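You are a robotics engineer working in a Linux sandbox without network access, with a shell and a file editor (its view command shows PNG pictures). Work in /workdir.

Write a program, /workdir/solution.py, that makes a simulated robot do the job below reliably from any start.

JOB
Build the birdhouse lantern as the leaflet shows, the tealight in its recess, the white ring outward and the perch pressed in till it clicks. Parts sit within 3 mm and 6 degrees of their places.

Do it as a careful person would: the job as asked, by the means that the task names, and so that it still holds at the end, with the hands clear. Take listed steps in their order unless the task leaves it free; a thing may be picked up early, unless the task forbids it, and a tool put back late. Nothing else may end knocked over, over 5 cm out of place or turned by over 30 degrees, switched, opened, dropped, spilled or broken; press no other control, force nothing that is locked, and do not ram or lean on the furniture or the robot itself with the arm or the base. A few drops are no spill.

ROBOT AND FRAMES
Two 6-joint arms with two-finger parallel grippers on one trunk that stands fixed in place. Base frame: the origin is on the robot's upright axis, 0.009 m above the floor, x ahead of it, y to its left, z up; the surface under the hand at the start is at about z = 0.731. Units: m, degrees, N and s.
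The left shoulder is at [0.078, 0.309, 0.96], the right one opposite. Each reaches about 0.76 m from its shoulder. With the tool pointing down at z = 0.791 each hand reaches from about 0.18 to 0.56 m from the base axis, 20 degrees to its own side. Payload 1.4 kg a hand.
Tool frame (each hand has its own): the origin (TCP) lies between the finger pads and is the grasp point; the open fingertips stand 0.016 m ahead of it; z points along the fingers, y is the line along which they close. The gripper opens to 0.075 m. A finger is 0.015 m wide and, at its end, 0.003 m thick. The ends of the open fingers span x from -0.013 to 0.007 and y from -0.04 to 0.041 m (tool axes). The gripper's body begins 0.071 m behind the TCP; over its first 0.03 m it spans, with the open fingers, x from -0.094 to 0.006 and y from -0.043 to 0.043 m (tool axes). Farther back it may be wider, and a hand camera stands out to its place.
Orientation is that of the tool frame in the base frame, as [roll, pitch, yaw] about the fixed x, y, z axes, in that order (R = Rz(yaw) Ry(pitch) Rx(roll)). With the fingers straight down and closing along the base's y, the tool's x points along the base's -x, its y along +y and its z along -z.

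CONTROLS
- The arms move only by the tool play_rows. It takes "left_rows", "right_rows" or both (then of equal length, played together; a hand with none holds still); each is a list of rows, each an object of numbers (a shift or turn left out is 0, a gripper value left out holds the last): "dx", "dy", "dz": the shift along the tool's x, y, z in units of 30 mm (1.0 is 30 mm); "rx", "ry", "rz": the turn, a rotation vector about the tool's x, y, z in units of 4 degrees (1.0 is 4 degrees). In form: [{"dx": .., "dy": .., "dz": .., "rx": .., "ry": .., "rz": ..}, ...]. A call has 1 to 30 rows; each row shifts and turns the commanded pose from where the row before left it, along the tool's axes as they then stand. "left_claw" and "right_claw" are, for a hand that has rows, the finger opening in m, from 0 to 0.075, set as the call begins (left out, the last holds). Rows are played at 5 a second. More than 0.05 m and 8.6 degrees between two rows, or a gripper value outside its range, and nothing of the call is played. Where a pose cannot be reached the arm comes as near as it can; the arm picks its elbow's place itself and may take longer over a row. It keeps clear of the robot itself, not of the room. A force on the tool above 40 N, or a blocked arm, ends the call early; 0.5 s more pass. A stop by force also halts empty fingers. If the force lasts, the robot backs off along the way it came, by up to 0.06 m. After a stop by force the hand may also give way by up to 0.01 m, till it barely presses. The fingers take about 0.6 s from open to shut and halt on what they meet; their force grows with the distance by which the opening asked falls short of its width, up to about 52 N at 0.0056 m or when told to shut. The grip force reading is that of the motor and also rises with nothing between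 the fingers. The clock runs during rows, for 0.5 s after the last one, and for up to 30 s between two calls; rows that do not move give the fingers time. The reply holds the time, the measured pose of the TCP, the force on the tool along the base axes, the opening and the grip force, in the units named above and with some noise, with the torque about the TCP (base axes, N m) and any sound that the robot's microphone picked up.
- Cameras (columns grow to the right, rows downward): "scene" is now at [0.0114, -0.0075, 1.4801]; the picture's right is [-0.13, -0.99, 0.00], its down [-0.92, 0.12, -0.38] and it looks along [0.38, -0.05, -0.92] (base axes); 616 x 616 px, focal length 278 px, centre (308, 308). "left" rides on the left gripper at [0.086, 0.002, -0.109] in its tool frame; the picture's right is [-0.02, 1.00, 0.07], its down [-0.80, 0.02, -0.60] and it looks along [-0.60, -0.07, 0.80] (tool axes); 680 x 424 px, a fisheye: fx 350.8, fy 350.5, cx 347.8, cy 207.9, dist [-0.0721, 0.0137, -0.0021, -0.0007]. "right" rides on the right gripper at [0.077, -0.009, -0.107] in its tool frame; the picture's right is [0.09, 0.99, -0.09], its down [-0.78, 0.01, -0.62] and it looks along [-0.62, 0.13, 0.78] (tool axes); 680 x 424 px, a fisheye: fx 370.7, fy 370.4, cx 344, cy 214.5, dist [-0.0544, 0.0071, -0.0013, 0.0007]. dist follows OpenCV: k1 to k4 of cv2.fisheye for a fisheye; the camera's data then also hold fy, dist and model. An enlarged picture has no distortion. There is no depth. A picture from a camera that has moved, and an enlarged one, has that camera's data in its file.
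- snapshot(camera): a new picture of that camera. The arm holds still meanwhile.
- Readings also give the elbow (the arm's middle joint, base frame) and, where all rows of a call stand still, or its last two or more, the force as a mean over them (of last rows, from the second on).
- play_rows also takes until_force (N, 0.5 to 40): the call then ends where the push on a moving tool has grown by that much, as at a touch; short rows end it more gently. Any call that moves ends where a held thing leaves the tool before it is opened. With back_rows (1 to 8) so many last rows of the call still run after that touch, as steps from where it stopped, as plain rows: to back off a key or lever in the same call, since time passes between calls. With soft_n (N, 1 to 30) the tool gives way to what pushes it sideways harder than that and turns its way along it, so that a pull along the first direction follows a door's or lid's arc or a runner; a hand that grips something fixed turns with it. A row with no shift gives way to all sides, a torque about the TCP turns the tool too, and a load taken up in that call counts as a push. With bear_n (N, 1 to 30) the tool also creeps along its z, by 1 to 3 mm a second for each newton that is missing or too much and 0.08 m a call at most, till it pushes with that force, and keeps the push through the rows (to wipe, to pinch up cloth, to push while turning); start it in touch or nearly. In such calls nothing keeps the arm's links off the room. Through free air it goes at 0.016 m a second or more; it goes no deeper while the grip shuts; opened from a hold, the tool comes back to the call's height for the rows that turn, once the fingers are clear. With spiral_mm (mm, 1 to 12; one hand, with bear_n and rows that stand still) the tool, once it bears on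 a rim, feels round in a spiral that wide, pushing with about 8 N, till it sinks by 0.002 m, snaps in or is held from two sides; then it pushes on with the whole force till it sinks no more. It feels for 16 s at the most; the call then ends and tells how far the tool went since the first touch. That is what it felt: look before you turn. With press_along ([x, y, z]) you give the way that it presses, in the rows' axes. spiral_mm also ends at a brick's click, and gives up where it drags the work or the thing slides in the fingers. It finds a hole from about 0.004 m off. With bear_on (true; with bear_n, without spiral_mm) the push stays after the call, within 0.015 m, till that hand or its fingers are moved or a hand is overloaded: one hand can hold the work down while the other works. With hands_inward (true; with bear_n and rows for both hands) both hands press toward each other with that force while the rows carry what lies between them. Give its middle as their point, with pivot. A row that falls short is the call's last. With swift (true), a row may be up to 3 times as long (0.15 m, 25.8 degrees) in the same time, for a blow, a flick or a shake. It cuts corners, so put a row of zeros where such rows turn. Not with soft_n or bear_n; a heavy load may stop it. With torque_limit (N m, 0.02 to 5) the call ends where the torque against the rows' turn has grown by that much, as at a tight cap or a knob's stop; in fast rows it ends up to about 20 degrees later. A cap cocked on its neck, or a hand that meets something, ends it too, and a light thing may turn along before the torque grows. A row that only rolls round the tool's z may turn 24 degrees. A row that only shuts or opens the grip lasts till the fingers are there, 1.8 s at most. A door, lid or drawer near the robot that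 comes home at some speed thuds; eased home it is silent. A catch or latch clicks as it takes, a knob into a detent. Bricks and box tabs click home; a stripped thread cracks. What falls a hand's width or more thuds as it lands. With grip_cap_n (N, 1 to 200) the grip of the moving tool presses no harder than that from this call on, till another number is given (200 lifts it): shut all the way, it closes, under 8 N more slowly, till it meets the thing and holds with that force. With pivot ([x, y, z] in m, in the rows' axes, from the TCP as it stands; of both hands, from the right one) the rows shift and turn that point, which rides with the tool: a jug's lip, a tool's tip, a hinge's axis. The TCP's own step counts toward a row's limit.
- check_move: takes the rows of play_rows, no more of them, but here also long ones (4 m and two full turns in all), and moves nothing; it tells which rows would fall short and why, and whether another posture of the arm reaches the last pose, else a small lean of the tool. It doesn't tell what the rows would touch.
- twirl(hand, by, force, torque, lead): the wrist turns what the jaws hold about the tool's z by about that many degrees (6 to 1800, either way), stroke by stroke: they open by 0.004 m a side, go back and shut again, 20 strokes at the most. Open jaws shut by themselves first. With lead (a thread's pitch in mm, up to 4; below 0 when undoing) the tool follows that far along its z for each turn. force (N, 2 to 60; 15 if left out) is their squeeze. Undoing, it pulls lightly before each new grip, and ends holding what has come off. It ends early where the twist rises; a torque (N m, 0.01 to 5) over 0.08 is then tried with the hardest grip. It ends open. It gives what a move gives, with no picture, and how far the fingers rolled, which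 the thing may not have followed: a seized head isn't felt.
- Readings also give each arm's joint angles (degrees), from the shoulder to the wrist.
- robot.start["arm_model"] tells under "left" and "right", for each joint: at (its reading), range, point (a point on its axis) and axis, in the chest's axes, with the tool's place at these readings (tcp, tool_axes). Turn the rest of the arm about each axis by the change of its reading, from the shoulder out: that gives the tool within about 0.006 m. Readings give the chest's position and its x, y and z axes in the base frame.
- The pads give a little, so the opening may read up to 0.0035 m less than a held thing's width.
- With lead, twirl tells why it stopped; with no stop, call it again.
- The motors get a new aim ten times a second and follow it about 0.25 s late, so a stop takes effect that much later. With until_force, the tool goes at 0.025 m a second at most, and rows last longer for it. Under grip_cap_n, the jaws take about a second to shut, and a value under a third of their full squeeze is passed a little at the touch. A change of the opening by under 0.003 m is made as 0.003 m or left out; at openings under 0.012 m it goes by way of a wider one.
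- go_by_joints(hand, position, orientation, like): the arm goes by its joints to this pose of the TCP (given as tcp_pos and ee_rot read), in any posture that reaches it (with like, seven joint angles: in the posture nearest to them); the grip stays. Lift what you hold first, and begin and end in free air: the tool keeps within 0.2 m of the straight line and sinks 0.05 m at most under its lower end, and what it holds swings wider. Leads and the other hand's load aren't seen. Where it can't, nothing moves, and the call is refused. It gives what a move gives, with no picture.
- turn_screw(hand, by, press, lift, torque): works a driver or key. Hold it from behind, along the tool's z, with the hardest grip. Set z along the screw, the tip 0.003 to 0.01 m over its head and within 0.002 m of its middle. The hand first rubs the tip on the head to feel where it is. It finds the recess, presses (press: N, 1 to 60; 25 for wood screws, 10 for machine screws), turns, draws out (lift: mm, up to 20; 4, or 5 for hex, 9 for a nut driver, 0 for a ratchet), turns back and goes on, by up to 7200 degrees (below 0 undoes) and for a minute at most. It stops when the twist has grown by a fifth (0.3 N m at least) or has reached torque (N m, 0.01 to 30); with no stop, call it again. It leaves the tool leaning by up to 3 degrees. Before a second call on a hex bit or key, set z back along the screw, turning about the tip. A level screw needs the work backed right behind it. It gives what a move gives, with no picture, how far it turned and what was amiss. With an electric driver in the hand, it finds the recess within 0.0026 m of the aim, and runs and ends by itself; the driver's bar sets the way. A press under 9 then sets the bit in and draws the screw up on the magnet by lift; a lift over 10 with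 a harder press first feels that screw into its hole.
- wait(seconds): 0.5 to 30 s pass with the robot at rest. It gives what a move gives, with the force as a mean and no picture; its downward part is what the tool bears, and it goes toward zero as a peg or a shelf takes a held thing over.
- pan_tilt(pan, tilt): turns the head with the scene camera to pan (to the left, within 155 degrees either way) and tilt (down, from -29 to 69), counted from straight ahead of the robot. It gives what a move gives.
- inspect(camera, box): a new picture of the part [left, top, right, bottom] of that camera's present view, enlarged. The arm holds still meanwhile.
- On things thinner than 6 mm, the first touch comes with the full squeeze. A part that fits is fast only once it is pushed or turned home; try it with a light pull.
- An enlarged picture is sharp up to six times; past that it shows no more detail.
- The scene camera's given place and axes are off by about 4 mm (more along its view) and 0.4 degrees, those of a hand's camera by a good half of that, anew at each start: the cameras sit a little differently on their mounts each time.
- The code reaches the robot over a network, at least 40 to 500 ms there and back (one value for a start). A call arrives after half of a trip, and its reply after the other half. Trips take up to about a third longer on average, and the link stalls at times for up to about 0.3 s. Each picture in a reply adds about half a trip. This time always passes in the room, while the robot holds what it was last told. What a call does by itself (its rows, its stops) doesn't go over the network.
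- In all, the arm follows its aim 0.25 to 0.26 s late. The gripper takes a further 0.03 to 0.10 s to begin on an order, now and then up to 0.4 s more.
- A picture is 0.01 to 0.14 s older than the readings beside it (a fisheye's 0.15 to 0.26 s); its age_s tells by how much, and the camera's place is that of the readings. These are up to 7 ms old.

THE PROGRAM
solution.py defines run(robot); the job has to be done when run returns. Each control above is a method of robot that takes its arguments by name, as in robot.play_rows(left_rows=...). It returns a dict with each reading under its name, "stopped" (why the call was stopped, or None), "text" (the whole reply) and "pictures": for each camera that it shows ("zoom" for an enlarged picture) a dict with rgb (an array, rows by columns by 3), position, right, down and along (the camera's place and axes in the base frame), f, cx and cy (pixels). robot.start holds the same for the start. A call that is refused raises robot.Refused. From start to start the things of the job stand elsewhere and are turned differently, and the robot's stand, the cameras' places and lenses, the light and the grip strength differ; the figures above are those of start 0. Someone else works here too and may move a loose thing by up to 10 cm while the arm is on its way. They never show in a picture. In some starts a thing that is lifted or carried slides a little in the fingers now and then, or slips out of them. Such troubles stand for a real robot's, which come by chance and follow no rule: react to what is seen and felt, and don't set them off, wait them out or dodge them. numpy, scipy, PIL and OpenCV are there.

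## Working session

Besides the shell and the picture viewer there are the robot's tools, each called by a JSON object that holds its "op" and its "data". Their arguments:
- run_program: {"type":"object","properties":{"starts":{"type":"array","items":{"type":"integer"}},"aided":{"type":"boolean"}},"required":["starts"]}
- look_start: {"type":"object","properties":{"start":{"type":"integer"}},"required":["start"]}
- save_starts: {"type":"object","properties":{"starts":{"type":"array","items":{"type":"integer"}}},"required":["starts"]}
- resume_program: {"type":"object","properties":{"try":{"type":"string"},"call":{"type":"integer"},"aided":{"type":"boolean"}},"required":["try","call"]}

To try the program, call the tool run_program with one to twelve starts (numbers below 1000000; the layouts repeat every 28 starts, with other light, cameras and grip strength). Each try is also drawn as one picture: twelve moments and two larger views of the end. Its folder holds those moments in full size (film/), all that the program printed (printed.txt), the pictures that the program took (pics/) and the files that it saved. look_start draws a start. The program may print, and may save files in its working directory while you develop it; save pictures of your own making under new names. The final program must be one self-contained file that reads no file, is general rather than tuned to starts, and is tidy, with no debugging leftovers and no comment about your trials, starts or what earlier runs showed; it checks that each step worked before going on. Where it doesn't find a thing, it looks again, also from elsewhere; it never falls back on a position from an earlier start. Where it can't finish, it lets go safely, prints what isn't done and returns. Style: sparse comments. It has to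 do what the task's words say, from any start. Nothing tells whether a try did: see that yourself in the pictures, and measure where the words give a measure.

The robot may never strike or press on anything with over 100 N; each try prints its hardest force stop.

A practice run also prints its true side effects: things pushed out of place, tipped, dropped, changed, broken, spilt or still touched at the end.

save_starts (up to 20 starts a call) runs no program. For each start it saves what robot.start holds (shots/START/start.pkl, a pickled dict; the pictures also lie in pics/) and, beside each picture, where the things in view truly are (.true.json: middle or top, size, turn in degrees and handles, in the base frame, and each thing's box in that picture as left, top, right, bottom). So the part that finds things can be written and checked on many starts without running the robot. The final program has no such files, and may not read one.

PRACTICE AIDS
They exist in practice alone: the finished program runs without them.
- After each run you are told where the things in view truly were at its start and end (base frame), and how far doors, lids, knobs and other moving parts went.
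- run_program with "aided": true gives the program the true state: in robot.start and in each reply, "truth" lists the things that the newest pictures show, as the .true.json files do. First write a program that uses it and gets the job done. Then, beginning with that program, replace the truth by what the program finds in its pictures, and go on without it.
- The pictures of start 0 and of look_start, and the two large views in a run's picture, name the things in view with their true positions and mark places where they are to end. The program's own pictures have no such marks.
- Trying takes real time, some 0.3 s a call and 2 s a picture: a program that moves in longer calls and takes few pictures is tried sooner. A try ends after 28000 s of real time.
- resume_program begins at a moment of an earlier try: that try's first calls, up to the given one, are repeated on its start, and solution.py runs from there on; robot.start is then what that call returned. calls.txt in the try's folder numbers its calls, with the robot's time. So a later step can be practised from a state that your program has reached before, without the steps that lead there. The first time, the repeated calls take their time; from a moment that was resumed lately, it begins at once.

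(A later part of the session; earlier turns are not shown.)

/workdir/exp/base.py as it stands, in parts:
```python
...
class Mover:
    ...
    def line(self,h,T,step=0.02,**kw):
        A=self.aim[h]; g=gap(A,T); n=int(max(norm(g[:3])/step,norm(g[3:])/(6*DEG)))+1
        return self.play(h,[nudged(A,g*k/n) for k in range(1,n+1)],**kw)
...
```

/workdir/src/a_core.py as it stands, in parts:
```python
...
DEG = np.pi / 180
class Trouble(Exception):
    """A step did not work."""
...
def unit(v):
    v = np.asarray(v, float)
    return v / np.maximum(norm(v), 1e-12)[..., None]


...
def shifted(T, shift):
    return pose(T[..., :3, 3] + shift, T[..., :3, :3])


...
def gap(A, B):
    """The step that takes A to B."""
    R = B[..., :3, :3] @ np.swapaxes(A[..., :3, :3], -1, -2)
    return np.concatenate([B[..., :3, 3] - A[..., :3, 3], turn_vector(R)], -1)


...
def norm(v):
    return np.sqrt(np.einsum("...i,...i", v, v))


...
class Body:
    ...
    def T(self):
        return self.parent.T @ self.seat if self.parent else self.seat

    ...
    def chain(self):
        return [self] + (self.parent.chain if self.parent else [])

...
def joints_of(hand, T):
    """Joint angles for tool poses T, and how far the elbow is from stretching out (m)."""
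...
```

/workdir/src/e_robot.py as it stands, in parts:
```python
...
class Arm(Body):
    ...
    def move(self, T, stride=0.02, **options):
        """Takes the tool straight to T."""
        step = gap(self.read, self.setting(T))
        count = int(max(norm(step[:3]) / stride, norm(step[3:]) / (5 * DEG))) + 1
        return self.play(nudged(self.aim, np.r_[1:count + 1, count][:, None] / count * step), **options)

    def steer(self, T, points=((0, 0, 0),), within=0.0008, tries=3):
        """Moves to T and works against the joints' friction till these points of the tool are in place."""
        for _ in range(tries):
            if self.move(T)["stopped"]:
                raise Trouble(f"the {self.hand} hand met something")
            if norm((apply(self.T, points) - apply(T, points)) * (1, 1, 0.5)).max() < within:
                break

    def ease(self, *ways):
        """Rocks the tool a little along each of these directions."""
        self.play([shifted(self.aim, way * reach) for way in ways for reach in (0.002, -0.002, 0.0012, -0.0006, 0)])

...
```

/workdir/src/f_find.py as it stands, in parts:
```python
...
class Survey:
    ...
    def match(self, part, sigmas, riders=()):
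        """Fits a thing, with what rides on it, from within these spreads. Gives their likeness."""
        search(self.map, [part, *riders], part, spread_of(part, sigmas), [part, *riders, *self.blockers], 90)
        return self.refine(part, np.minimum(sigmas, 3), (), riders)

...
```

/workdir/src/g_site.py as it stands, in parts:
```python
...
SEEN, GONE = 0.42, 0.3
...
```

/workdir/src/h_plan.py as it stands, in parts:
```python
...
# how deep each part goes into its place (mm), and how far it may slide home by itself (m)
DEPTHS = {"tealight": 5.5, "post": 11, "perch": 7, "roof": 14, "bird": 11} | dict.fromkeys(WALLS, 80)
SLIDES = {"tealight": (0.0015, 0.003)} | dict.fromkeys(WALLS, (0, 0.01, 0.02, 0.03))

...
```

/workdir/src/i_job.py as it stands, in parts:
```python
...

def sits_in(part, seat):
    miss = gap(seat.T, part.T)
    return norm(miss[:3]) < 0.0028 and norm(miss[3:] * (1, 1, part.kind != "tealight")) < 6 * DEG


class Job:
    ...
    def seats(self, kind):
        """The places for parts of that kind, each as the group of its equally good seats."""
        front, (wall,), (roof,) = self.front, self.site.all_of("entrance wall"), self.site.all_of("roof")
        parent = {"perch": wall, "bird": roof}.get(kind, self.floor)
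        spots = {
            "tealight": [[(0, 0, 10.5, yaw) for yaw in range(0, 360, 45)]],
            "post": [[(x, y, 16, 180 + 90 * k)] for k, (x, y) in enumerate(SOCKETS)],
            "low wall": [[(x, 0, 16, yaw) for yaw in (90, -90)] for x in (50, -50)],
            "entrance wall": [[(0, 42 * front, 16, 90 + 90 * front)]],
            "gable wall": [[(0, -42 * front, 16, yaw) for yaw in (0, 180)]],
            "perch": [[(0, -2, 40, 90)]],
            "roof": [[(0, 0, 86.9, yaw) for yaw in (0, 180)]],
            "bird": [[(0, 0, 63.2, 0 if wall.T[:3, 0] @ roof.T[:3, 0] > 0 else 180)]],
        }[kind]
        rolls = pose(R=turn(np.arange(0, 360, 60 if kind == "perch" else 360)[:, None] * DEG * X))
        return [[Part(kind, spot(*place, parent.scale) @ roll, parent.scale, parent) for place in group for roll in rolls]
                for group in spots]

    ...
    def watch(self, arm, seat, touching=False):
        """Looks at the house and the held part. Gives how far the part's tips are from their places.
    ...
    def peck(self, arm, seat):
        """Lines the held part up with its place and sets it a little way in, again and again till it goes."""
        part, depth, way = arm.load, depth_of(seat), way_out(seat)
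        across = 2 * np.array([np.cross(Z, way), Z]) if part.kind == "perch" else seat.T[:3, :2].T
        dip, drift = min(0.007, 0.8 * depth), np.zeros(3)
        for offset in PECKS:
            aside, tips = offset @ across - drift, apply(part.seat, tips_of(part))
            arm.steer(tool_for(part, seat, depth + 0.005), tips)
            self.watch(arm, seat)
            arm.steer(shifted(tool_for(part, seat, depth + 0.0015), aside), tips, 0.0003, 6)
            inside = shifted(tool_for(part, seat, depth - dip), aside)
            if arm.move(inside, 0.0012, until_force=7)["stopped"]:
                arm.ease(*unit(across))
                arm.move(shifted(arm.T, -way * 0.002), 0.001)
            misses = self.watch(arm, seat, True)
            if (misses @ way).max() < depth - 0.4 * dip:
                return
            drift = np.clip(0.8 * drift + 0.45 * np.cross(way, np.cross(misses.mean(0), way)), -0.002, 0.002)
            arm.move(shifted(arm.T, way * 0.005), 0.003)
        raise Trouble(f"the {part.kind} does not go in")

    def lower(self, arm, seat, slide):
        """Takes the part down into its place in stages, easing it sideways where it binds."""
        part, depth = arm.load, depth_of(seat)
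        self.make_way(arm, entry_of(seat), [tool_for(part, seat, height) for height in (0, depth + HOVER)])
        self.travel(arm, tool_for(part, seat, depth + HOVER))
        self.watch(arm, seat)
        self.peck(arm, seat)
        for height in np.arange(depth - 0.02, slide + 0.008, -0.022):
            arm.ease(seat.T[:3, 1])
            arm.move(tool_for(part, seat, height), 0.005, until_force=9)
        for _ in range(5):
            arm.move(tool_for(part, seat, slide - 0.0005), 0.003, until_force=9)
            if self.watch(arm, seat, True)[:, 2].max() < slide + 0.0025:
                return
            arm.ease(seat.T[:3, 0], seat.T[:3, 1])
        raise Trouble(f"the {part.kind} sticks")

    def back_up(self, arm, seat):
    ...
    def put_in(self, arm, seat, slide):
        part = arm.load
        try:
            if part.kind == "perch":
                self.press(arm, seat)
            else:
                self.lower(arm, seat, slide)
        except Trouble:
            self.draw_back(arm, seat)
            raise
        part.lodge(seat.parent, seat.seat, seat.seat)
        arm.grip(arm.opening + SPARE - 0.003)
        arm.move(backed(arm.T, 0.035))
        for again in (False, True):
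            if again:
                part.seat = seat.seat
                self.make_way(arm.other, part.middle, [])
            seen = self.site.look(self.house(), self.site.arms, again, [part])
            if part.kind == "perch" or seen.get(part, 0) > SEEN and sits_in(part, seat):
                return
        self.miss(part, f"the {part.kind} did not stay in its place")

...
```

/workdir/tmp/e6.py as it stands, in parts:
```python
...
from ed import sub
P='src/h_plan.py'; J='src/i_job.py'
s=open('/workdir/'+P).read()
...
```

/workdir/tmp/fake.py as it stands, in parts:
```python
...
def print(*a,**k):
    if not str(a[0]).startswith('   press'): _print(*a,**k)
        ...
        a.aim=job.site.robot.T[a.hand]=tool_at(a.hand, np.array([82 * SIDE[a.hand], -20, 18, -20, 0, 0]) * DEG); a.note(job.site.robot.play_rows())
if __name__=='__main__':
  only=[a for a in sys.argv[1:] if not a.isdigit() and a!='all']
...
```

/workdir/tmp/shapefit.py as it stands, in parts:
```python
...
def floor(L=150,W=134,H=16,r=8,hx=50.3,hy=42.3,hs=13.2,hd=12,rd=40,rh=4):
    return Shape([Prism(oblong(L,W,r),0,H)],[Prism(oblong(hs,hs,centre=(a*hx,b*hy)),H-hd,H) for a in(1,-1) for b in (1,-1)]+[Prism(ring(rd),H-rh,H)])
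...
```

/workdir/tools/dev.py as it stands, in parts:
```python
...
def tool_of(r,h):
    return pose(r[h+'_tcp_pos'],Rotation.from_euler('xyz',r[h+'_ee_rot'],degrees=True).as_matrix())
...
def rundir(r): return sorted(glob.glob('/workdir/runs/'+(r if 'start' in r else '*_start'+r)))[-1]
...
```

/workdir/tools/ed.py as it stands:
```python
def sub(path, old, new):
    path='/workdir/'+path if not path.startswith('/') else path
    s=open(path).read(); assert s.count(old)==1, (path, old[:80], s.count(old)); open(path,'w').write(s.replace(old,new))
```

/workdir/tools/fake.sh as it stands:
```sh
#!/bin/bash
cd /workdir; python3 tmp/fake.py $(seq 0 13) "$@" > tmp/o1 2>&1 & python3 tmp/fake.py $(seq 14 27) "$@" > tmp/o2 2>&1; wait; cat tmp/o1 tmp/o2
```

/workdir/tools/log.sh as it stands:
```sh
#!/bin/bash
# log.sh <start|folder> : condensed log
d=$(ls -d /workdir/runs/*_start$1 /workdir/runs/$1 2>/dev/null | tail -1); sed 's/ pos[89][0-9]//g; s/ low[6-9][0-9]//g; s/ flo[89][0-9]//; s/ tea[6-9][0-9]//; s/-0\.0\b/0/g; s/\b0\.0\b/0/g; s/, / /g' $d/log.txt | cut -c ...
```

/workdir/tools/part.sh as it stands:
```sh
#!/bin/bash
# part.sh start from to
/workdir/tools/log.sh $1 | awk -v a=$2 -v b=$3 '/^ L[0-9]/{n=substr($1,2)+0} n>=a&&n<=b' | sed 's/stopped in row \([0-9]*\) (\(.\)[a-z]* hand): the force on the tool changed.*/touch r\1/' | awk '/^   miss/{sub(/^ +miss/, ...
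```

```bash
cd /workdir && cat > tmp/e1.py <<'E'
exec(open('/workdir/tools/ed.py').read())
J='src/i_job.py'
sub(J,'''def sits_in(part, seat):
    miss = gap(seat.T, part.T)
    return norm(miss[:3]) < 0.0028 and norm(miss[3:] * (1, 1, part.kind != "tealight")) < 6 * DEG
''','''def sits_in(part):
    miss = gap(part.home, part.seat)
    return norm(miss[:3]) < 0.0026 and norm(miss[3:] * (1, 1, part.kind != "tealight")) < 6 * DEG
''')
sub(J,'seen.get(part, 0) > SEEN and sits_in(part, seat):','seen.get(part, 0) > SEEN and all(map(sits_in, part.chain[:-1])):')
sub(J,'(0, 0, 86.9, yaw)','(0, 0, 87.3, yaw)')
sub(J,'(0, 0, 63.2, 0 if','(0, 0, 63.8, 0 if')
sub('src/h_plan.py','"roof": 14, "bird": 11}','"roof": 14, "bird": 10.4}')
sub('src/h_plan.py','SLIDES = {"tealight": (0.0015, 0.003)}','SLIDES = {"tealight": (0.0015, 0.003), "roof": (0.002,), "bird": (0.001,)}')
sub(J,'''            if self.watch(arm, seat, True)[:, 2].max() < slide + 0.0025:
                return
            arm.ease(seat.T[:3, 0], seat.T[:3, 1])
        raise Trouble(f"the {part.kind} sticks")
''','''            misses = self.watch(arm, seat, True)
            if misses[:, 2].max() < slide + 0.0025:
                return misses
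            arm.ease(seat.T[:3, 0], seat.T[:3, 1])
        raise Trouble(f"the {part.kind} sticks")

    def centre_roof(self, arm, seat, misses):
        """Nothing guides the roof along its ridge, so it is slid to the middle: by itself, or by the bird in it."""
        for _ in range(5):
            ridge = self.floor.T[:3, 1]
            off = (misses.mean(0) if seat.kind == "roof" else seat.parent.origin - self.floor.origin) @ ridge
            if abs(off) < 0.001:
                break
            arm.steer(shifted(arm.T, Z * max(0.001 - misses[:, 2].min(), 0) - 0.9 * off * ridge), within=0.0003)
            misses = self.watch(arm, seat, True)
''')
sub(J,'''                self.lower(arm, seat, slide)
''','''                misses = self.lower(arm, seat, slide)
                if part.kind in ("roof", "bird"):
                    self.centre_roof(arm, seat, misses)
''')
E
python3 tmp/e1.py && cp -r src old/src_v5 && (tools/fake.sh > tmp/fake.out 2>&1 &); python3 tools/maps.py 3 11 18 26 6 15 2 10; tools/part.sh 6 65 126 | cut -c1-230 | awk 'NR<14 || NR>68' | head -50
```

```text
 L65 c361 sr walR82 gab92 ent97 r[0.7 1.6 0.2|0.4 0.3 0.1] low[0 0.4 -0.1|1.6 -0.1 -0.1]
 L66 c363 r
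  grip c367 3.4 mm 51.2 N
 L67 c369 r low*77 low*[-1.1 0.1 -0.8|-0.2 0.2 -0.1]
 L68 c375 lr low*93 l[0.7 1.4 0.5|0.4 -0.3 0.3] r[0.8 -1.2 -0.9|-0.3 -0.1 -0.2] low*[-0.9 -0.2 -1.1|0.2 -1.0 0.1]
 L69 c378 lr low*96 r[1.6 -0.6 -0.6|-0.2 -0.2 -0.2]
  grip c382 3.1 mm 50.7 N
 L70 c385 l low*92 low*[-2.0 0.1 0.6|0 -1.2 0.4]
 L71 c390 slr low*76 l[-0.2 2.5 0.7|0.3 -0.2 0.7] r[1.1 0 1.5|0.2 -0.5 0.1] low*[0.4 0.5 0.2|-0.3 0.1 -0.2] M [4.0 -6.0 26.0] [4.0 -5.0 25.8] [-0.9 0.1 0.9] [4 1 -2]
 L72 c396 slr low*78 low*[-0.3 -0.1 0.4|0 0 0.1] M [-0.1 0.1 4.8] [-0.1 0.3 4.9] [0.2 -0.1 0.2] [4 1 0]
 L73 c405 lr low*81 low*[0.1 -0.3 -0.4|0.2 0.1 0.3] M [-1.4 0.6 -2.2] [-1.4 0 -2.7] [-0.2 0.3 -0.4] [0 -1 1]
 L74 c412 slr low*78 low*[0.3 0.2 0.2|-0.3 0.1 -0.3] M [-0.8 0.6 3.9] [-0.8 1.0 4.0] [0.2 -0.1 0.4] [-1 -1 0]
 L115 c756 slr low*76 low*[0.5 0.5 -0.4|-0.2 0 0] M [0.9 -2.8 4.2] [0.9 -2.0 4.3] [-0.1 -0.1 0.7] [-1 -1 0]
  !c763 touch r9
 L116 c767 lr low*75 low*[-0.3 -0.3 0.3|0 -0.1 0] M [-3.4 1.3 0.9] [-3.4 0.1 -0.8] [-0.1 1.4 -1.0] [0 0 1]
 L117 c774 slr low*78 low*[-0.2 0.3 0.3|-0.1 0 0] M [-0.5 -1.3 4.9] [-0.5 -0.7 4.9] [0 0 0.5] [3 0 -1]
 L118 c779 lr pos56 low*74 low*[0.2 -0.2 -0.2|0.2 0.2 0.1] M [-3.4 0.7 2.9] [-3.4 0.6 0.8] [-0.1 1.6 0.1] [-2 -1 4]
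 L119 c786 slr low*78 low*[-1.0 0.4 -0.6|-0.2 -0.2 0] M [-0.5 -0.1 4.2] [-0.5 -0.6 4.4] [-0.1 -0.2 -0.4] [1 1 -3]
 L120 c795 lr pos71 low*75 l[0.6 -1.0 1.8|-0.2 -0.3 -0.1] low*[1.1 -0.5 0.5|0.2 0.2 -0.1] M [-1.3 -0.3 2.0] [-1.3 0.5 0.7] [0.1 0.8 0.7] [2 1 3]
Setback: the low wall does not go in
PLAN c806 t2005 cpu114 low wall 3.7 left [[16.0 0 68.0]] pitch 22 39 skew 0/0 slide 0.01 [49.  0.] 
 L121 c811 slr low*78 low*[0 0.2 0|-0.3 -0.2 -0.1] M [6.2 0.7 22.3] [6.2 1.4 23.1] [0 -0.7 0.6] [4 2 -1]
 L122 c817 slr low*76 low*[0.5 -0.1 -0.4|0.1 0.1 0.1] M [-0.2 -0.1 3.5] [-0.2 -0.3 3.6] [-0.1 -0.1 -0.2] [0 0 -1]
 L123 c826 lr low*76 low*[-0.4 0.1 0.1|0.2 -0.1 0.1] M [0.4 0.7 -4.6] [0.4 0.6 -4.6] [0.5 -0.2 0] [-2 0 1]
 L124 c833 lr low*67 l[1.1 -0.6 0.9|-0.1 -0.4 0.1] low*[-0.5 -0.6 0|0.3 -0.4 0] M [-1.6 -0.3 -66.0] [-1.6 0.1 -66.7] [0.4 0.3 0.2] [0 1 1]
 L125 c837 lr low[-0.5 0.2 0|-0.1 -0.4 0.5]
front 1 10.6
front -1 11.0
PLAN c837 t2097 cpu123 entrance wall 0.1 right [[0 0 103.0]] pitch 20 20 skew 0/0 slide 0 [ 0. 41.] 
 L126 c842 sr walR81 gab91 ent95 r[1.7 1.0 -0.8|0.3 -0.2 -0.1] ent[0.1 -0.2 -0.2|0 -0.1 0.1]
```

View /workdir/tmp/a.png

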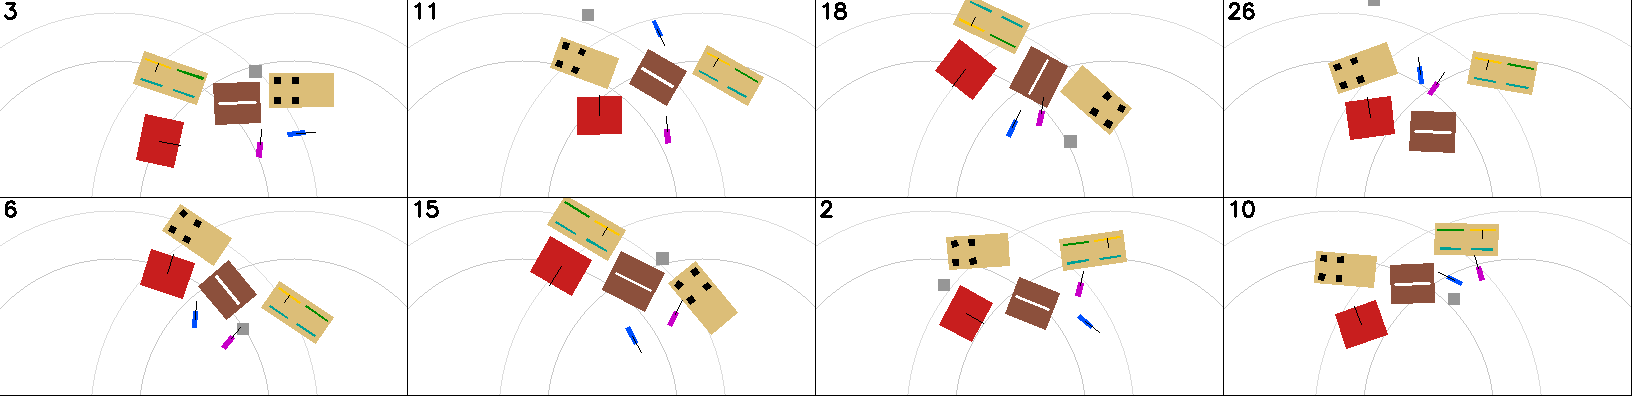

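```bash
cd /workdir && tools/part.sh 6 72 120 | sed -E 's/ (c[0-9]+) (s?lr).* M / \1 \2 /' | grep -v touch | cut -c1-110; cat tools/tr.py | head -20
```

```text
 L72 c396 slr [-0.1 0.1 4.8] [-0.1 0.3 4.9] [0.2 -0.1 0.2] [4 1 0]
 L73 c405 lr [-1.4 0.6 -2.2] [-1.4 0 -2.7] [-0.2 0.3 -0.4] [0 -1 1]
 L74 c412 slr [-0.8 0.6 3.9] [-0.8 1.0 4.0] [0.2 -0.1 0.4] [-1 -1 0]
 L75 c421 lr [-2.5 0.6 -1.9] [-2.5 0.3 -3.4] [-0.2 1.0 -0.1] [0 0 1]
 L76 c427 slr [-0.9 0.9 5.8] [-0.9 0.6 5.9] [0 -0.1 -0.2] [2 1 0]
 L77 c438 lr [-4.7 1.8 0.6] [-4.7 1.1 -1.1] [0 1.5 -0.6] [-1 0 1]
 L78 c444 slr [0.7 -1.3 5.4] [0.7 -0.8 5.7] [-0.3 -0.3 0.4] [4 2 0]
 L79 c454 lr [-5.3 2.1 1.0] [-5.3 1.1 -1.1] [0 1.8 -0.9] [-3 0 3]
 L80 c461 slr [-2.2 -1.5 5.9] [-2.2 -0.9 5.9] [-0.2 0 0.5] [5 0 -1]
 L81 c469 lr [-4.4 2.5 2.7] [-4.4 2.2 0.7] [0.1 1.4 -0.2] [1 1 4]
 L82 c476 slr [-0.4 -0.3 3.6] [-0.4 -0.5 3.9] [-0.5 -0.2 -0.1] [-3 -1 1]
 L83 c487 lr [-7.5 1.2 1.0] [-7.6 0.4 -2.0] [0 2.5 -0.4] [-3 -2 2]
 L84 c493 slr [-1.0 -1.6 5.0] [-1.0 -1.3 5.3] [-0.2 -0.2 0.3] [4 2 -1]
 L85 c504 lr [1.8 1.3 0.9] [1.8 1.0 0.7] [-0.1 0.1 -0.2] [-4 -1 2]
 L86 c511 slr [-1.1 0.2 5.6] [-1.1 0.3 5.3] [-0.1 0.2 0.1] [5 1 -1]
 L87 c520 lr [-0.9 0.7 -2.2] [-0.9 0.6 -2.9] [0.2 0.5 0] [0 0 2]
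 L88 c527 slr [0.4 -0.2 4.5] [0.4 -0.2 4.8] [0.1 -0.3 0] [5 1 -1]
 L89 c536 lr [-5.8 0.6 2.6] [-5.8 0.7 0.6] [0.2 1.5 0.1] [0 1 4]
 L90 c543 slr [-0.7 -0.7 5.6] [-0.7 -0.9 5.6] [-0.2 0 -0.2] [0 0 1]
 L91 c554 lr [-5.4 1.5 1.2] [-5.5 0.5 -1.1] [0 1.9 -0.9] [2 0 0]
 L92 c561 slr [-1.3 -1.0 5.5] [-1.3 -0.5 5.4] [-0.1 0.1 0.4] [5 1 -1]
 L93 c572 lr [-2.7 1.8 0.6] [-2.8 1.1 -0.6] [0.1 1.0 -0.5] [0 1 0]
 L94 c579 slr [0.5 0.1 5.7] [0.5 0.4 5.6] [-0.1 0.1 0.3] [-1 0 1]
 L95 c586 lr [-6.0 0.7 3.1] [-6.0 0.5 0.7] [0.1 1.9 0.2] [-3 0 6]
Setback: the low wall does not go in
PLAN c597 t1437 cpu98 low wall 2.2 left [[16.0 0 68.0]] pitch 22 39 skew 0/0 slide 0.01 [49.  0.] 
 L96 c602 slr [6.9 -0.2 20.1] [6.9 0.7 20.9] [0 -0.7 0.8] [5 1 -1]
 L97 c608 slr [-1.2 0.4 3.5] [-1.2 0.3 3.8] [0.1 -0.3 -0.1] [3 0 -3]
 L98 c615 lr [-2.6 0.6 -1.8] [-2.6 -0.2 -3.0] [-0.1 0.9 -0.7] [-2 -2 2]
 L99 c620 slr [-1.1 -1.1 5.1] [-1.1 -0.9 4.8] [-0.3 0.2 0.2] [1 0 -1]
 L100 c631 lr [0.3 0.6 -2.4] [0.3 0.7 -2.9] [0.2 0.4 0.2] [-1 0 1]
 L101 c638 slr [2.6 1.6 2.6] [2.6 1.1 3.1] [0 -0.5 -0.4] [-4 -1 1]
 L102 c649 lr [-4.6 1.5 0.7] [-4.7 0.8 -0.9] [0.1 1.3 -0.4] [-2 -1 1]
 L103 c654 slr [-0.5 -0.3 6.9] [-0.5 -0.3 6.7] [-0.1 0.2 0] [5 1 -2]
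 L104 c665 lr [-0.7 0.2 0.1] [-0.7 0.1 -0.8] [0 0.8 0.1] [-2 1 1]
 L105 c672 slr [0.9 -1.1 5.0] [0.9 -0.7 5.1] [-0.1 -0.1 0.3] [0 0 1]
 L106 c683 lr [-4.7 0.7 0.9] [-4.8 -0.7 -0.8] [-0.2 1.4 -1.1] [-5 -1 2]
 L107 c689 slr [-0.8 -1.4 6.0] [-0.8 -1.0 6.0] [-0.2 0.1 0.4] [4 0 0]
 L108 c700 lr [-3.5 2.4 0.5] [-3.5 1.4 -0.7] [0.3 1.0 -0.6] [0 1 0]
 L109 c705 slr [0.6 -0.4 4.7] [0.6 -0.4 4.7] [-0.1 0 0] [2 0 -1]
 L110 c716 lr [-3.7 0.9 0.7] [-3.7 0.4 -1.2] [-0.1 1.5 -0.3] [-4 -1 1]
 L111 c723 slr [-0.8 -0.9 5.7] [-0.8 -0.5 5.6] [-0.3 0.1 0.4] [2 0 1]
 L112 c731 lr [-5.6 0 2.9] [-5.6 1.1 0.9] [-0.1 1.5 1.0] [-3 -1 6]
 L113 c738 slr [2.2 1.2 2.7] [2.2 -0.5 3.3] [0 -0.5 -1.5] [5 2 -1]
 L114 c749 lr [-3.3 -0.8 0.6] [-3.4 -1.3 -1.3] [-0.1 1.5 -0.4] [-3 0 1]
 L115 c756 slr [0.9 -2.8 4.2] [0.9 -2.0 4.3] [-0.1 -0.1 0.7] [-1 -1 0]
 L116 c767 lr [-3.4 1.3 0.9] [-3.4 0.1 -0.8] [-0.1 1.4 -1.0] [0 0 1]
 L117 c774 slr [-0.5 -1.3 4.9] [-0.5 -0.7 4.9] [0 0 0.5] [3 0 -1]
 L118 c779 lr [-3.4 0.7 2.9] [-3.4 0.6 0.8] [-0.1 1.6 0.1] [-2 -1 4]
 L119 c786 slr [-0.5 -0.1 4.2] [-0.5 -0.6 4.4] [-0.1 -0.2 -0.4] [1 1 -3]
 L120 c795 lr [-1.3 -0.3 2.0] [-1.3 0.5 0.7] [0.1 0.8 0.7] [2 1 3]
Setback: the low wall does not go in
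PLAN c806 t2005 cpu114 low wall 3.7 left [[16.0 0 68.0]] pitch 22 39 skew 0/0 slide 0.01 [49.  0.] 
"tr.py run hand from to: readings per call"
exec(open('/workdir/tools/dev.py').read())
tr=pickle.load(open(rundir(sys.argv[1])+'/trace.pkl','rb')); h={'l':'left','r':'right'}[sys.argv[2]]
for c in range(int(sys.argv[3]),int(sys.argv[4])+1):
    if c in tr:
        r=tr[c]; T=tool_of(r,h); g=gap(T,r[h+'_aim'])
        print(c,'%.1f %.1f %.1f'%tuple(T[:3,3]*1000),'lead %.1f %.1f %.1f|%.1f %.1f %.1f'%(*g[:3]*1000,*g[3:]/DEG),'F %.0f %.0f %.0f'%tuple(r[h+'_wrist_force']),'w %.1f %.0fN'%(r[h+'_grip_width']*1000,r[h+'_grasp_force']))
```

```bash
cd /workdir && cat > tools/pecks.py <<'E'
import sys,re,glob,collections,numpy as np
H=collections.defaultdict(list); N=collections.defaultdict(list)
for f in sorted(sum([glob.glob(f'/workdir/runs/{a}_*/log.txt') for a in sys.argv[1:]],[])):
    kind=None; prev=None; views=''; n=0
    for l in open(f):
        if m:=re.match(r'PLAN c\d+ t\d+ cpu\d+ (...)',l):
            if kind and n: N[kind].append(n)
            kind={'ent':'gab'}.get(m[1],m[1]); prev=None; n=0
        elif m:=re.match(r' L\d+ c\d+ (\w*)',l): views=m[1]
        elif l.startswith('   miss'):
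            g=[eval(x) for x in re.findall(r'\[[^\]]*\]',l)][:-2]; z=max(x[2] for x in g)
            if prev is not None and 's' not in views and 2<prev<9: H[kind].append(z); n+=1
            prev=z if 's' in views else None
    if kind and n: N[kind].append(n)
for k,v in H.items():
    print(k,'z hist -7..3:',np.histogram(np.clip(v,-7,3),np.arange(-7,3.6,.5))[0].tolist(),'pecks',sorted(collections.Counter(N[k]).items()))
E
python3 tools/pecks.py 03[5-9] 040
```

```text
tea z hist -7..3: [0, 0, 0, 2, 0, 3, 1, 4, 4, 3, 7, 4, 8, 4, 8, 2, 0, 0, 0, 0, 0] pecks [(1, 11), (2, 1), (3, 5), (4, 1), (6, 1), (12, 1)]
pos z hist -7..3: [8, 10, 11, 6, 17, 12, 6, 3, 2, 5, 5, 6, 4, 13, 17, 23, 13, 2, 1, 1, 1] pecks [(1, 44), (2, 11), (3, 8), (4, 5), (5, 3), (6, 4), (8, 1), (9, 1)]
low z hist -7..3: [10, 4, 3, 3, 9, 4, 2, 0, 3, 8, 6, 3, 1, 0, 1, 11, 4, 1, 1, 4, 1] pecks [(1, 24), (2, 5), (3, 3), (4, 3), (12, 2)]
gab z hist -7..3: [11, 3, 7, 2, 5, 5, 0, 1, 0, 3, 6, 3, 1, 0, 0, 0, 0, 1, 0, 0, 1] pecks [(1, 26), (2, 3), (3, 4), (5, 1)]
roo z hist -7..3: [5, 2, 1, 1, 0, 1, 2, 0, 0, 0, 0, 0, 0, 0, 0, 0, 0, 0, 0, 0, 0] pecks [(1, 12)]
bir z hist -7..3: [4, 2, 1, 0, 1, 0, 1, 1, 0, 1, 3, 1, 0, 0, 1, 1, 2, 0, 0, 0, 0] pecks [(1, 4), (2, 5), (5, 1)]
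per z hist -7..3: [0, 0, 0, 3, 2, 3, 2, 1, 0, 2, 0, 0, 1, 2, 3, 0, 0, 0, 0, 0, 8] pecks [(1, 8), (2, 3), (4, 1), (9, 1)]
```

```bash
cd /workdir && python3 tools/tr.py 6 l 397 421; echo; python3 tools/tr.py 6 l 512 520;echo;  python3 tools/tr.py 6 l 818 832; grep -E '^  !c(39|40|41|51|82)' runs/040_start6/log.txt | cut -c1-100; cat tmp/o1 tmp/o2
```

```text
397 491.7 -38.2 924.9 lead 2.8 -1.9 5.2|-0.0 -0.5 -0.0 F 4 -2 -0 w 3.1 51N
398 493.7 -38.2 927.0 lead 0.8 -1.8 -0.3|0.3 -0.4 -0.3 F 1 -1 -0 w 3.1 50N
399 493.1 -38.5 927.8 lead 2.0 -0.8 0.7|0.1 -0.3 -0.2 F 1 -1 0 w 3.1 51N
400 492.2 -38.1 928.5 lead 1.5 -0.6 -0.4|0.1 -0.5 -0.1 F -3 3 -1 w 3.1 51N
401 490.9 -36.8 923.8 lead 2.0 -1.0 3.2|0.0 -0.3 -0.2 F -2 0 -0 w 3.1 51N
402 492.3 -36.9 924.7 lead 0.7 -0.3 0.4|0.1 -0.0 -0.2 F -1 0 -1 w 3.1 51N
403 493.4 -38.5 922.5 lead 1.0 0.5 5.4|-0.1 -0.1 -0.2 F 1 1 1 w 3.1 51N
406 493.7 -38.4 925.3 lead 0.8 -0.3 -3.9|-0.2 -0.0 -0.2 F -1 0 -1 w 3.1 51N
407 494.2 -37.5 930.5 lead 0.3 -1.2 -4.1|-0.3 -0.4 -0.3 F -2 2 -1 w 3.1 51N
408 492.2 -38.1 929.4 lead 1.7 -0.1 1.6|-0.1 -0.3 -0.3 F 4 -3 1 w 3.1 51N
409 492.6 -38.3 929.8 lead 0.3 -0.4 0.6|-0.1 -0.1 0.1 F 2 -1 0 w 3.1 51N
413 492.8 -35.9 926.2 lead 1.0 -2.7 4.8|-0.2 -0.3 0.1 F 3 -1 0 w 3.1 51N
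414 491.8 -37.0 927.2 lead 1.7 0.1 1.3|-0.1 -0.5 -0.2 F 3 -3 0 w 3.1 51N
415 492.4 -37.5 928.0 lead 0.6 -0.0 1.6|-0.2 -0.5 -0.3 F -1 0 -2 w 3.1 51N
416 492.1 -36.2 926.7 lead 1.4 -0.9 3.0|0.1 -0.6 -0.4 F 4 -3 0 w 3.1 51N
417 491.7 -36.0 926.9 lead 1.7 -0.1 2.0|-0.0 -0.5 -0.2 F 1 -1 -2 w 3.1 51N
418 493.3 -37.8 931.0 lead 0.3 1.3 -1.5|0.1 0.1 -0.3 F -4 3 -1 w 3.1 52N
419 493.4 -38.1 921.8 lead 0.8 1.0 8.1|0.6 0.2 0.1 F 0 0 1 w 3.1 51N

512 493.3 -35.5 925.1 lead 1.3 -3.6 4.0|-0.4 -0.9 0.1 F 1 -2 1 w 3.1 51N
513 493.0 -35.5 924.9 lead 1.1 -1.8 0.2|-0.4 -0.7 -0.1 F 2 -1 -1 w 3.1 51N
514 493.3 -35.2 925.1 lead 0.6 -2.0 1.3|-0.5 -0.8 0.0 F -0 0 -1 w 3.1 51N
515 493.7 -35.7 926.5 lead 0.4 -1.5 1.4|-0.5 -0.7 -0.3 F 3 -2 0 w 3.1 51N
516 492.6 -34.7 926.6 lead 1.3 -2.7 2.6|-0.8 -0.9 -0.3 F 5 -3 1 w 3.1 51N
517 492.6 -34.7 926.6 lead 0.7 -2.4 2.5|-0.8 -0.7 -0.3 F 5 -3 -0 w 3.1 51N
518 493.9 -36.5 922.2 lead -0.1 -1.3 6.7|-0.3 -0.5 -0.1 F 0 -0 2 w 3.1 51N

818 494.5 -35.7 928.9 lead 0.7 -0.4 4.3|-0.5 -0.3 -0.4 F 3 -1 0 w 3.1 51N
819 494.1 -34.1 926.7 lead 0.8 -1.8 4.4|-0.6 -0.2 -0.3 F 5 -4 0 w 3.1 51N
820 496.1 -36.2 930.7 lead -1.1 0.6 -0.9|-0.3 0.1 -0.1 F -0 -0 1 w 3.1 51N
821 494.4 -36.2 927.2 lead 1.2 -0.7 3.4|-0.7 -0.1 0.0 F 2 -1 2 w 3.1 51N
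822 495.2 -35.1 927.3 lead -1.0 -1.1 0.2|-0.4 0.3 0.1 F 2 -2 0 w 3.1 51N
823 494.7 -35.7 927.2 lead -0.2 0.3 0.7|-0.1 0.1 -0.1 F -1 0 -1 w 3.1 51N
824 493.9 -34.9 920.5 lead 0.1 -0.8 7.6|-0.3 -0.1 0.2 F 1 -2 1 w 3.1 51N
827 493.9 -34.7 919.4 lead 0.1 -0.8 0.6|0.1 -0.3 -0.0 F -2 1 -0 w 3.1 51N
828 493.6 -35.8 907.5 lead 0.4 0.3 12.5|-0.3 -0.2 -0.2 F 0 -0 2 w 3.1 51N
829 494.2 -35.7 905.7 lead 0.4 -0.5 0.8|-0.1 -0.5 -0.1 F -2 3 0 w 3.1 51N
830 494.0 -35.8 885.4 lead 0.6 -0.4 21.1|-0.0 -0.4 -0.1 F -1 1 -0 w 3.1 50N
831 495.3 -35.6 858.2 lead -0.3 -0.5 26.6|-0.1 -0.6 -0.2 F -1 -1 1 w 3.1 50N
```

```bash
cd /workdir && sed -n '/^def arm_base/,/^def lead_for/p' src/a_core.py | grep -E '^def |"""' ; sed -n '/^def lead_for/,/^$/p' src/a_core.py; grep -n STIFF src/a_core.py; cat > tmp/fric.py <<'E'
exec(open('/workdir/tools/dev.py').read())
def moves(run,h):
    tr=pickle.load(open(rundir(run)+'/trace.pkl','rb')); cs=sorted(tr); out=[]
    for a,b,c in zip(cs,cs[1:],cs[2:]):
        q=lambda T:joints_of(h,T)[0]/DEG
        r0,r1,a0,a1=q(tool_of(tr[a],h)),q(tool_of(tr[b],h)),q(tr[b][h+'_aim']),q(tr[c][h+'_aim'])
        if not tr[b]['stopped'] and 1e-4<abs(a1-a0).max(): out.append((r0,r1,a0,a1))
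    return np.array(out).transpose(1,0,2)
if __name__=='__main__':
    rows=[]
    for run,h in (('6','left'),('6','right'),('2','left'),('9','left')):
        r0,r1,a0,a1=moves(run,h); row=[]
        for j in range(6):
            im=np.full((240,260,3),255,'u1'); k=[100,100,100,70,70,70][j]
            cv2.line(im,(130,0),(130,240),(200,200,200)); cv2.line(im,(0,120),(260,120),(200,200,200))
            for t in (-.5,.5): cv2.line(im,(int(130+k*t),0),(int(130+k*t),240),(235,235,235)); cv2.line(im,(0,int(120+2*k*t)),(260,int(120+2*k*t)),(235,235,235))
            for x,y in zip(np.clip((a1-r0)[:,j]*k,-126,126),np.clip((a1-r1)[:,j]*2*k,-118,118)): cv2.circle(im,(int(130+x),int(120-y)),1,(0,0,200),-1)
            cv2.putText(im,f'{run}{h[0]} J{j+1}',(3,15),0,.5,(0,0,0)); im[:,-1]=0; im[-1]=0; row.append(im)
        rows.append(np.hstack(row))
    cv2.imwrite('/workdir/tmp/a.png',np.vstack(rows))
E
python3 tmp/fric.py
```

```text
def arm_base(hand):
def joints_of(hand, T):
    """Joint angles for tool poses T, and how far the elbow is from stretching out (m)."""
def arm_points(hand, q):
    """Shoulder, elbow and both wrist joints for joint angles q."""
def tool_at(hand, q):
def joint_axes(hand, T):
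    """A point on each joint's axis and that axis, with the tool at T."""
def joint_moves(hand, T):
    """The step of the tool at T for a turn of each joint."""
def lead_for(hand, T, force):
def lead_for(hand, T, force):
    """The step by which the command has to lead the tool at T for it to push with that force."""
    moves = joint_moves(hand, T)
    return (moves[:, :3] @ force / JOINT_STIFFNESS) @ moves

145:JOINT_STIFFNESS = np.array([280, 280, 200, 12, 12, 10])
208:    return (moves[:, :3] @ force / JOINT_STIFFNESS) @ moves
```

View /workdir/tmp/a.png

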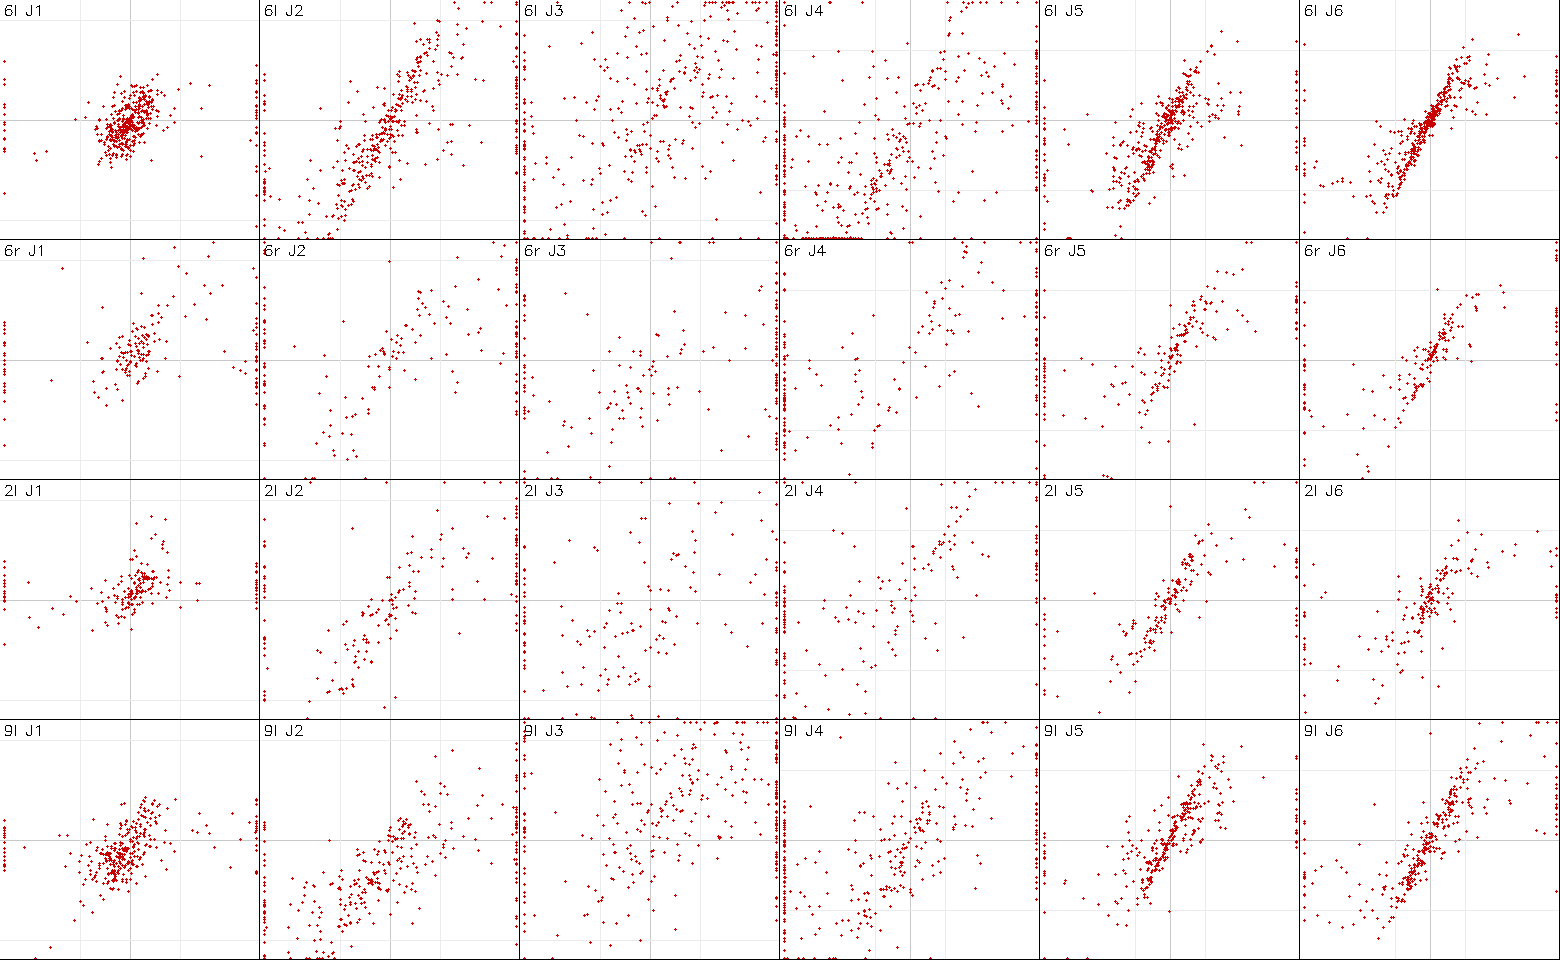

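```bash
cd /workdir && cat > tmp/e1.py <<'E'
exec(open('/workdir/tools/ed.py').read())
J='src/i_job.py'
sub(J,'''            if arm.move(inside, 0.0012, until_force=7)["stopped"]:
                arm.ease(*unit(across))
                arm.move(shifted(arm.T, -way * 0.002), 0.001)
            misses = self.watch(arm, seat, True)
            if (misses @ way).max() < depth - 0.4 * dip:
                return
''','''            for _ in range(2):
                if met := arm.move(inside, 0.0012, until_force=7)["stopped"]:
                    arm.ease(*unit(across))
                    arm.move(shifted(arm.T, -way * 0.002), 0.001)
                misses = self.watch(arm, seat, True)
                sunk = depth - (misses @ way).max()
                if sunk > 0.4 * dip:
                    return
                if met or sunk < 0.001:
                    break
                inside = shifted(arm.T, way * (sunk - dip))
''')
E
python3 tmp/e1.py; pgrep -fa fake; cat tmp/o1 tmp/o2
```

```text
9130 /bin/bash tools/fake.sh
0 t p p po:l3.4(30,30 sk-5/0) po:r5.1(60,60 sk-5/0) l l en:r3.1(0,0 sk5/0) g DRAG(per -7 -28) pe:r_4.2(0,0) pe:r2.9(40,40) r bi:r>6.3(30,-10 sl1) 73s
14 t p p p p lo:l2.6(30,30 sk0/-6) l en:r>4.6(50,60) g pe:r3.2(-10,-10) r b 37s
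15 t p p p p lo:r3.4(50,50 sk0/-6) TUG(-12 12 0) lo:l7.0(60,60 sk-15/-6 sl10) en:r1.5(60,60) ga:l>11.8(70,40 sk-10/6) pe:l3.7(40,40) r bi:r1.5(30,30 sl1) 43s
```

```bash
cd /workdir; for i in $(seq 57); do pgrep -f tmp/fake.py >/dev/null || break; sleep 10; done; wc -l tmp/o1 tmp/o2
```

```text
  11 tmp/o1
  12 tmp/o2
  23 total
```

```bash
cd /workdir; for i in $(seq 57); do pgrep -f tmp/fake.py >/dev/null || break; sleep 10; done; cat tmp/o1 tmp/o2 | sed -E 's/ [tplegrb]( [tplegrb])* / /g; s/ sl[12]\)/)/g; s/ [a-z]{2}:[lr]>*[12]\.[0-9]\([^)]*\)//g'
```

```text
0 po:l3.4(30,30 sk-5/0) po:r5.1(60,60 sk-5/0) en:r3.1(0,0 sk5/0) DRAG(per -7 -28) pe:r_4.2(0,0) bi:r>6.3(30,-10) 73s
1 pe:l_4.6(0,0) pe:r3.1(40,40) 38s
2 TUG(-34 0 -19) pe:r_7.2(20,20) pe:l4.2(40,40) 96s
3 en:r4.5(50,50 sk0/6) <<THERE IS NO WAY TO TAKE THE PERCH TO ITS PLACE>> 47s
4 bi:r>6.2(30,-50) 47s
5 en:l>>8.0(70,30) ga:r4.1(60,60 sk-10/6) pe:r_6.4(30,30) pe:r3.0(-10,-10) 48s
6 TUG(-17 0 0) po:l4.6(60,60) po:r4.8(60,60 sk-5/0) lo:r>5.3(-40,40 sl10) pe:r_4.5(0,0) bi:l>6.0(30,80) 56s
7 en:r>>7.8(50,60) pe:l_8.6(30,30) pe:r5.1(10,10) 48s
8 po:l6.4(50,50 sk-5/0) pe:l3.9(40,40) 41s
9 lo:l3.6(-30,-30 sl10) pe:r3.3(40,40) bi:l>6.3(-10,-20) 39s
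10 lo:r3.3(50,50 sk-5/-6) TUG(-20 -26 -15) en:r>>9.2(60,70 sl10) pe:r_8.9(20,20) pe:l5.4(10,10) bi:r3.6(50,50) 78s
11 DRAG(tea -75 -129) te:r3.8(40,40 sl3) po:l>>9.6(50,50) pe:r_6.3(0,0) pe:l4.5(40,40) DRAG(bir -31 -115) 74s
12 TUG(-34 0 13) en:r>6.2(-30,50 sk0/6) pe:r_8.3(30,30) pe:l4.8(10,10) bi:l>>9.2(20,30) 126s
13 TUG(-29 17 -6) en:r3.0(70,70 sk-5/6) DRAG(per 84 84) 72s
14 en:r>4.6(50,60) pe:r3.2(-10,-10) 37s
15 lo:r3.4(50,50 sk0/-6) TUG(-12 12 0) lo:l7.0(60,60 sk-15/-6 sl10) ga:l>11.8(70,40 sk-10/6) pe:l3.7(40,40) 43s
16 en:r4.7(50,50 sk-5/6) pe:r_4.9(0,0) 28s
17 te:l3.7(50,50 sl3) pe:r_4.1(0,0) bi:r4.8(10,10 sk5/0) 33s
18 lo:r7.1(70,70 sk0/6 sl30) <<THERE IS NO WAY TO TAKE THE LOW WALL TO ITS PLACE>> en:l9.3(70,70 sk-20/-6) ga:l5.2(40,40 sk-5/-6) ro:l>6.5(40,70) 43s
19 en:r4.3(0,0 sk5/6) 35s
20 po:r7.9(50,50 sk-15/0) po:l>>9.1(40,60) lo:r5.2(40,40 sl30) en:r4.9(20,20 sk5/6) ga:r3.1(50,50 sk5/6) bi:l3.3(50,50) 35s
21 TUG(-29 17 2) po:l>>9.7(60,50) lo:r>5.2(-40,50 sl10) pe:r_4.7(0,0) bi:l>5.6(-20,80) 61s
22 DRAG(tea -120 0) TUG(-29 -16 19) DRAG(per 25 -15) pe:r_5.1(20,20) 167s
23 DRAG(bir 25 14) 51s
24 TUG(-29 -17 8) po:l>>8.1(40,40) ga:r3.9(60,60) pe:r4.7(40,40 sk-5/0) ro:r5.5(60,60 sk15/0) bi:l>6.4(-10,10) 69s
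25 po:l>>7.9(50,50) lo:r>4.3(-50,50) en:r>>7.7(20,40) DRAG(bir -21 21) 56s
Traceback (most recent call last):
  File "/workdir/tmp/fake.py", line 60, in <module>
    try: job.step(kind)
         ~~~~~~~~^^^^^^
  File "/workdir/src/i_job.py", line 458, in step
    self.lay_aside(plan.part.parent)
    ~~~~~~~~~~~~~~^^^^^^^^^^^^^^^^^^
  File "/workdir/src/i_job.py", line 400, in put_in
    for again in (False, True):
    
  File "/workdir/src/i_job.py", line 27, in sits_in
    miss = gap(part.home, part.seat)
  File "/workdir/src/a_core.py", line 79, in gap
    R = B[..., :3, :3] @ np.swapaxes(A[..., :3, :3], -1, -2)
                                     ~^^^^^^^^^^^^^
TypeError: 'NoneType' object is not subscriptable
```

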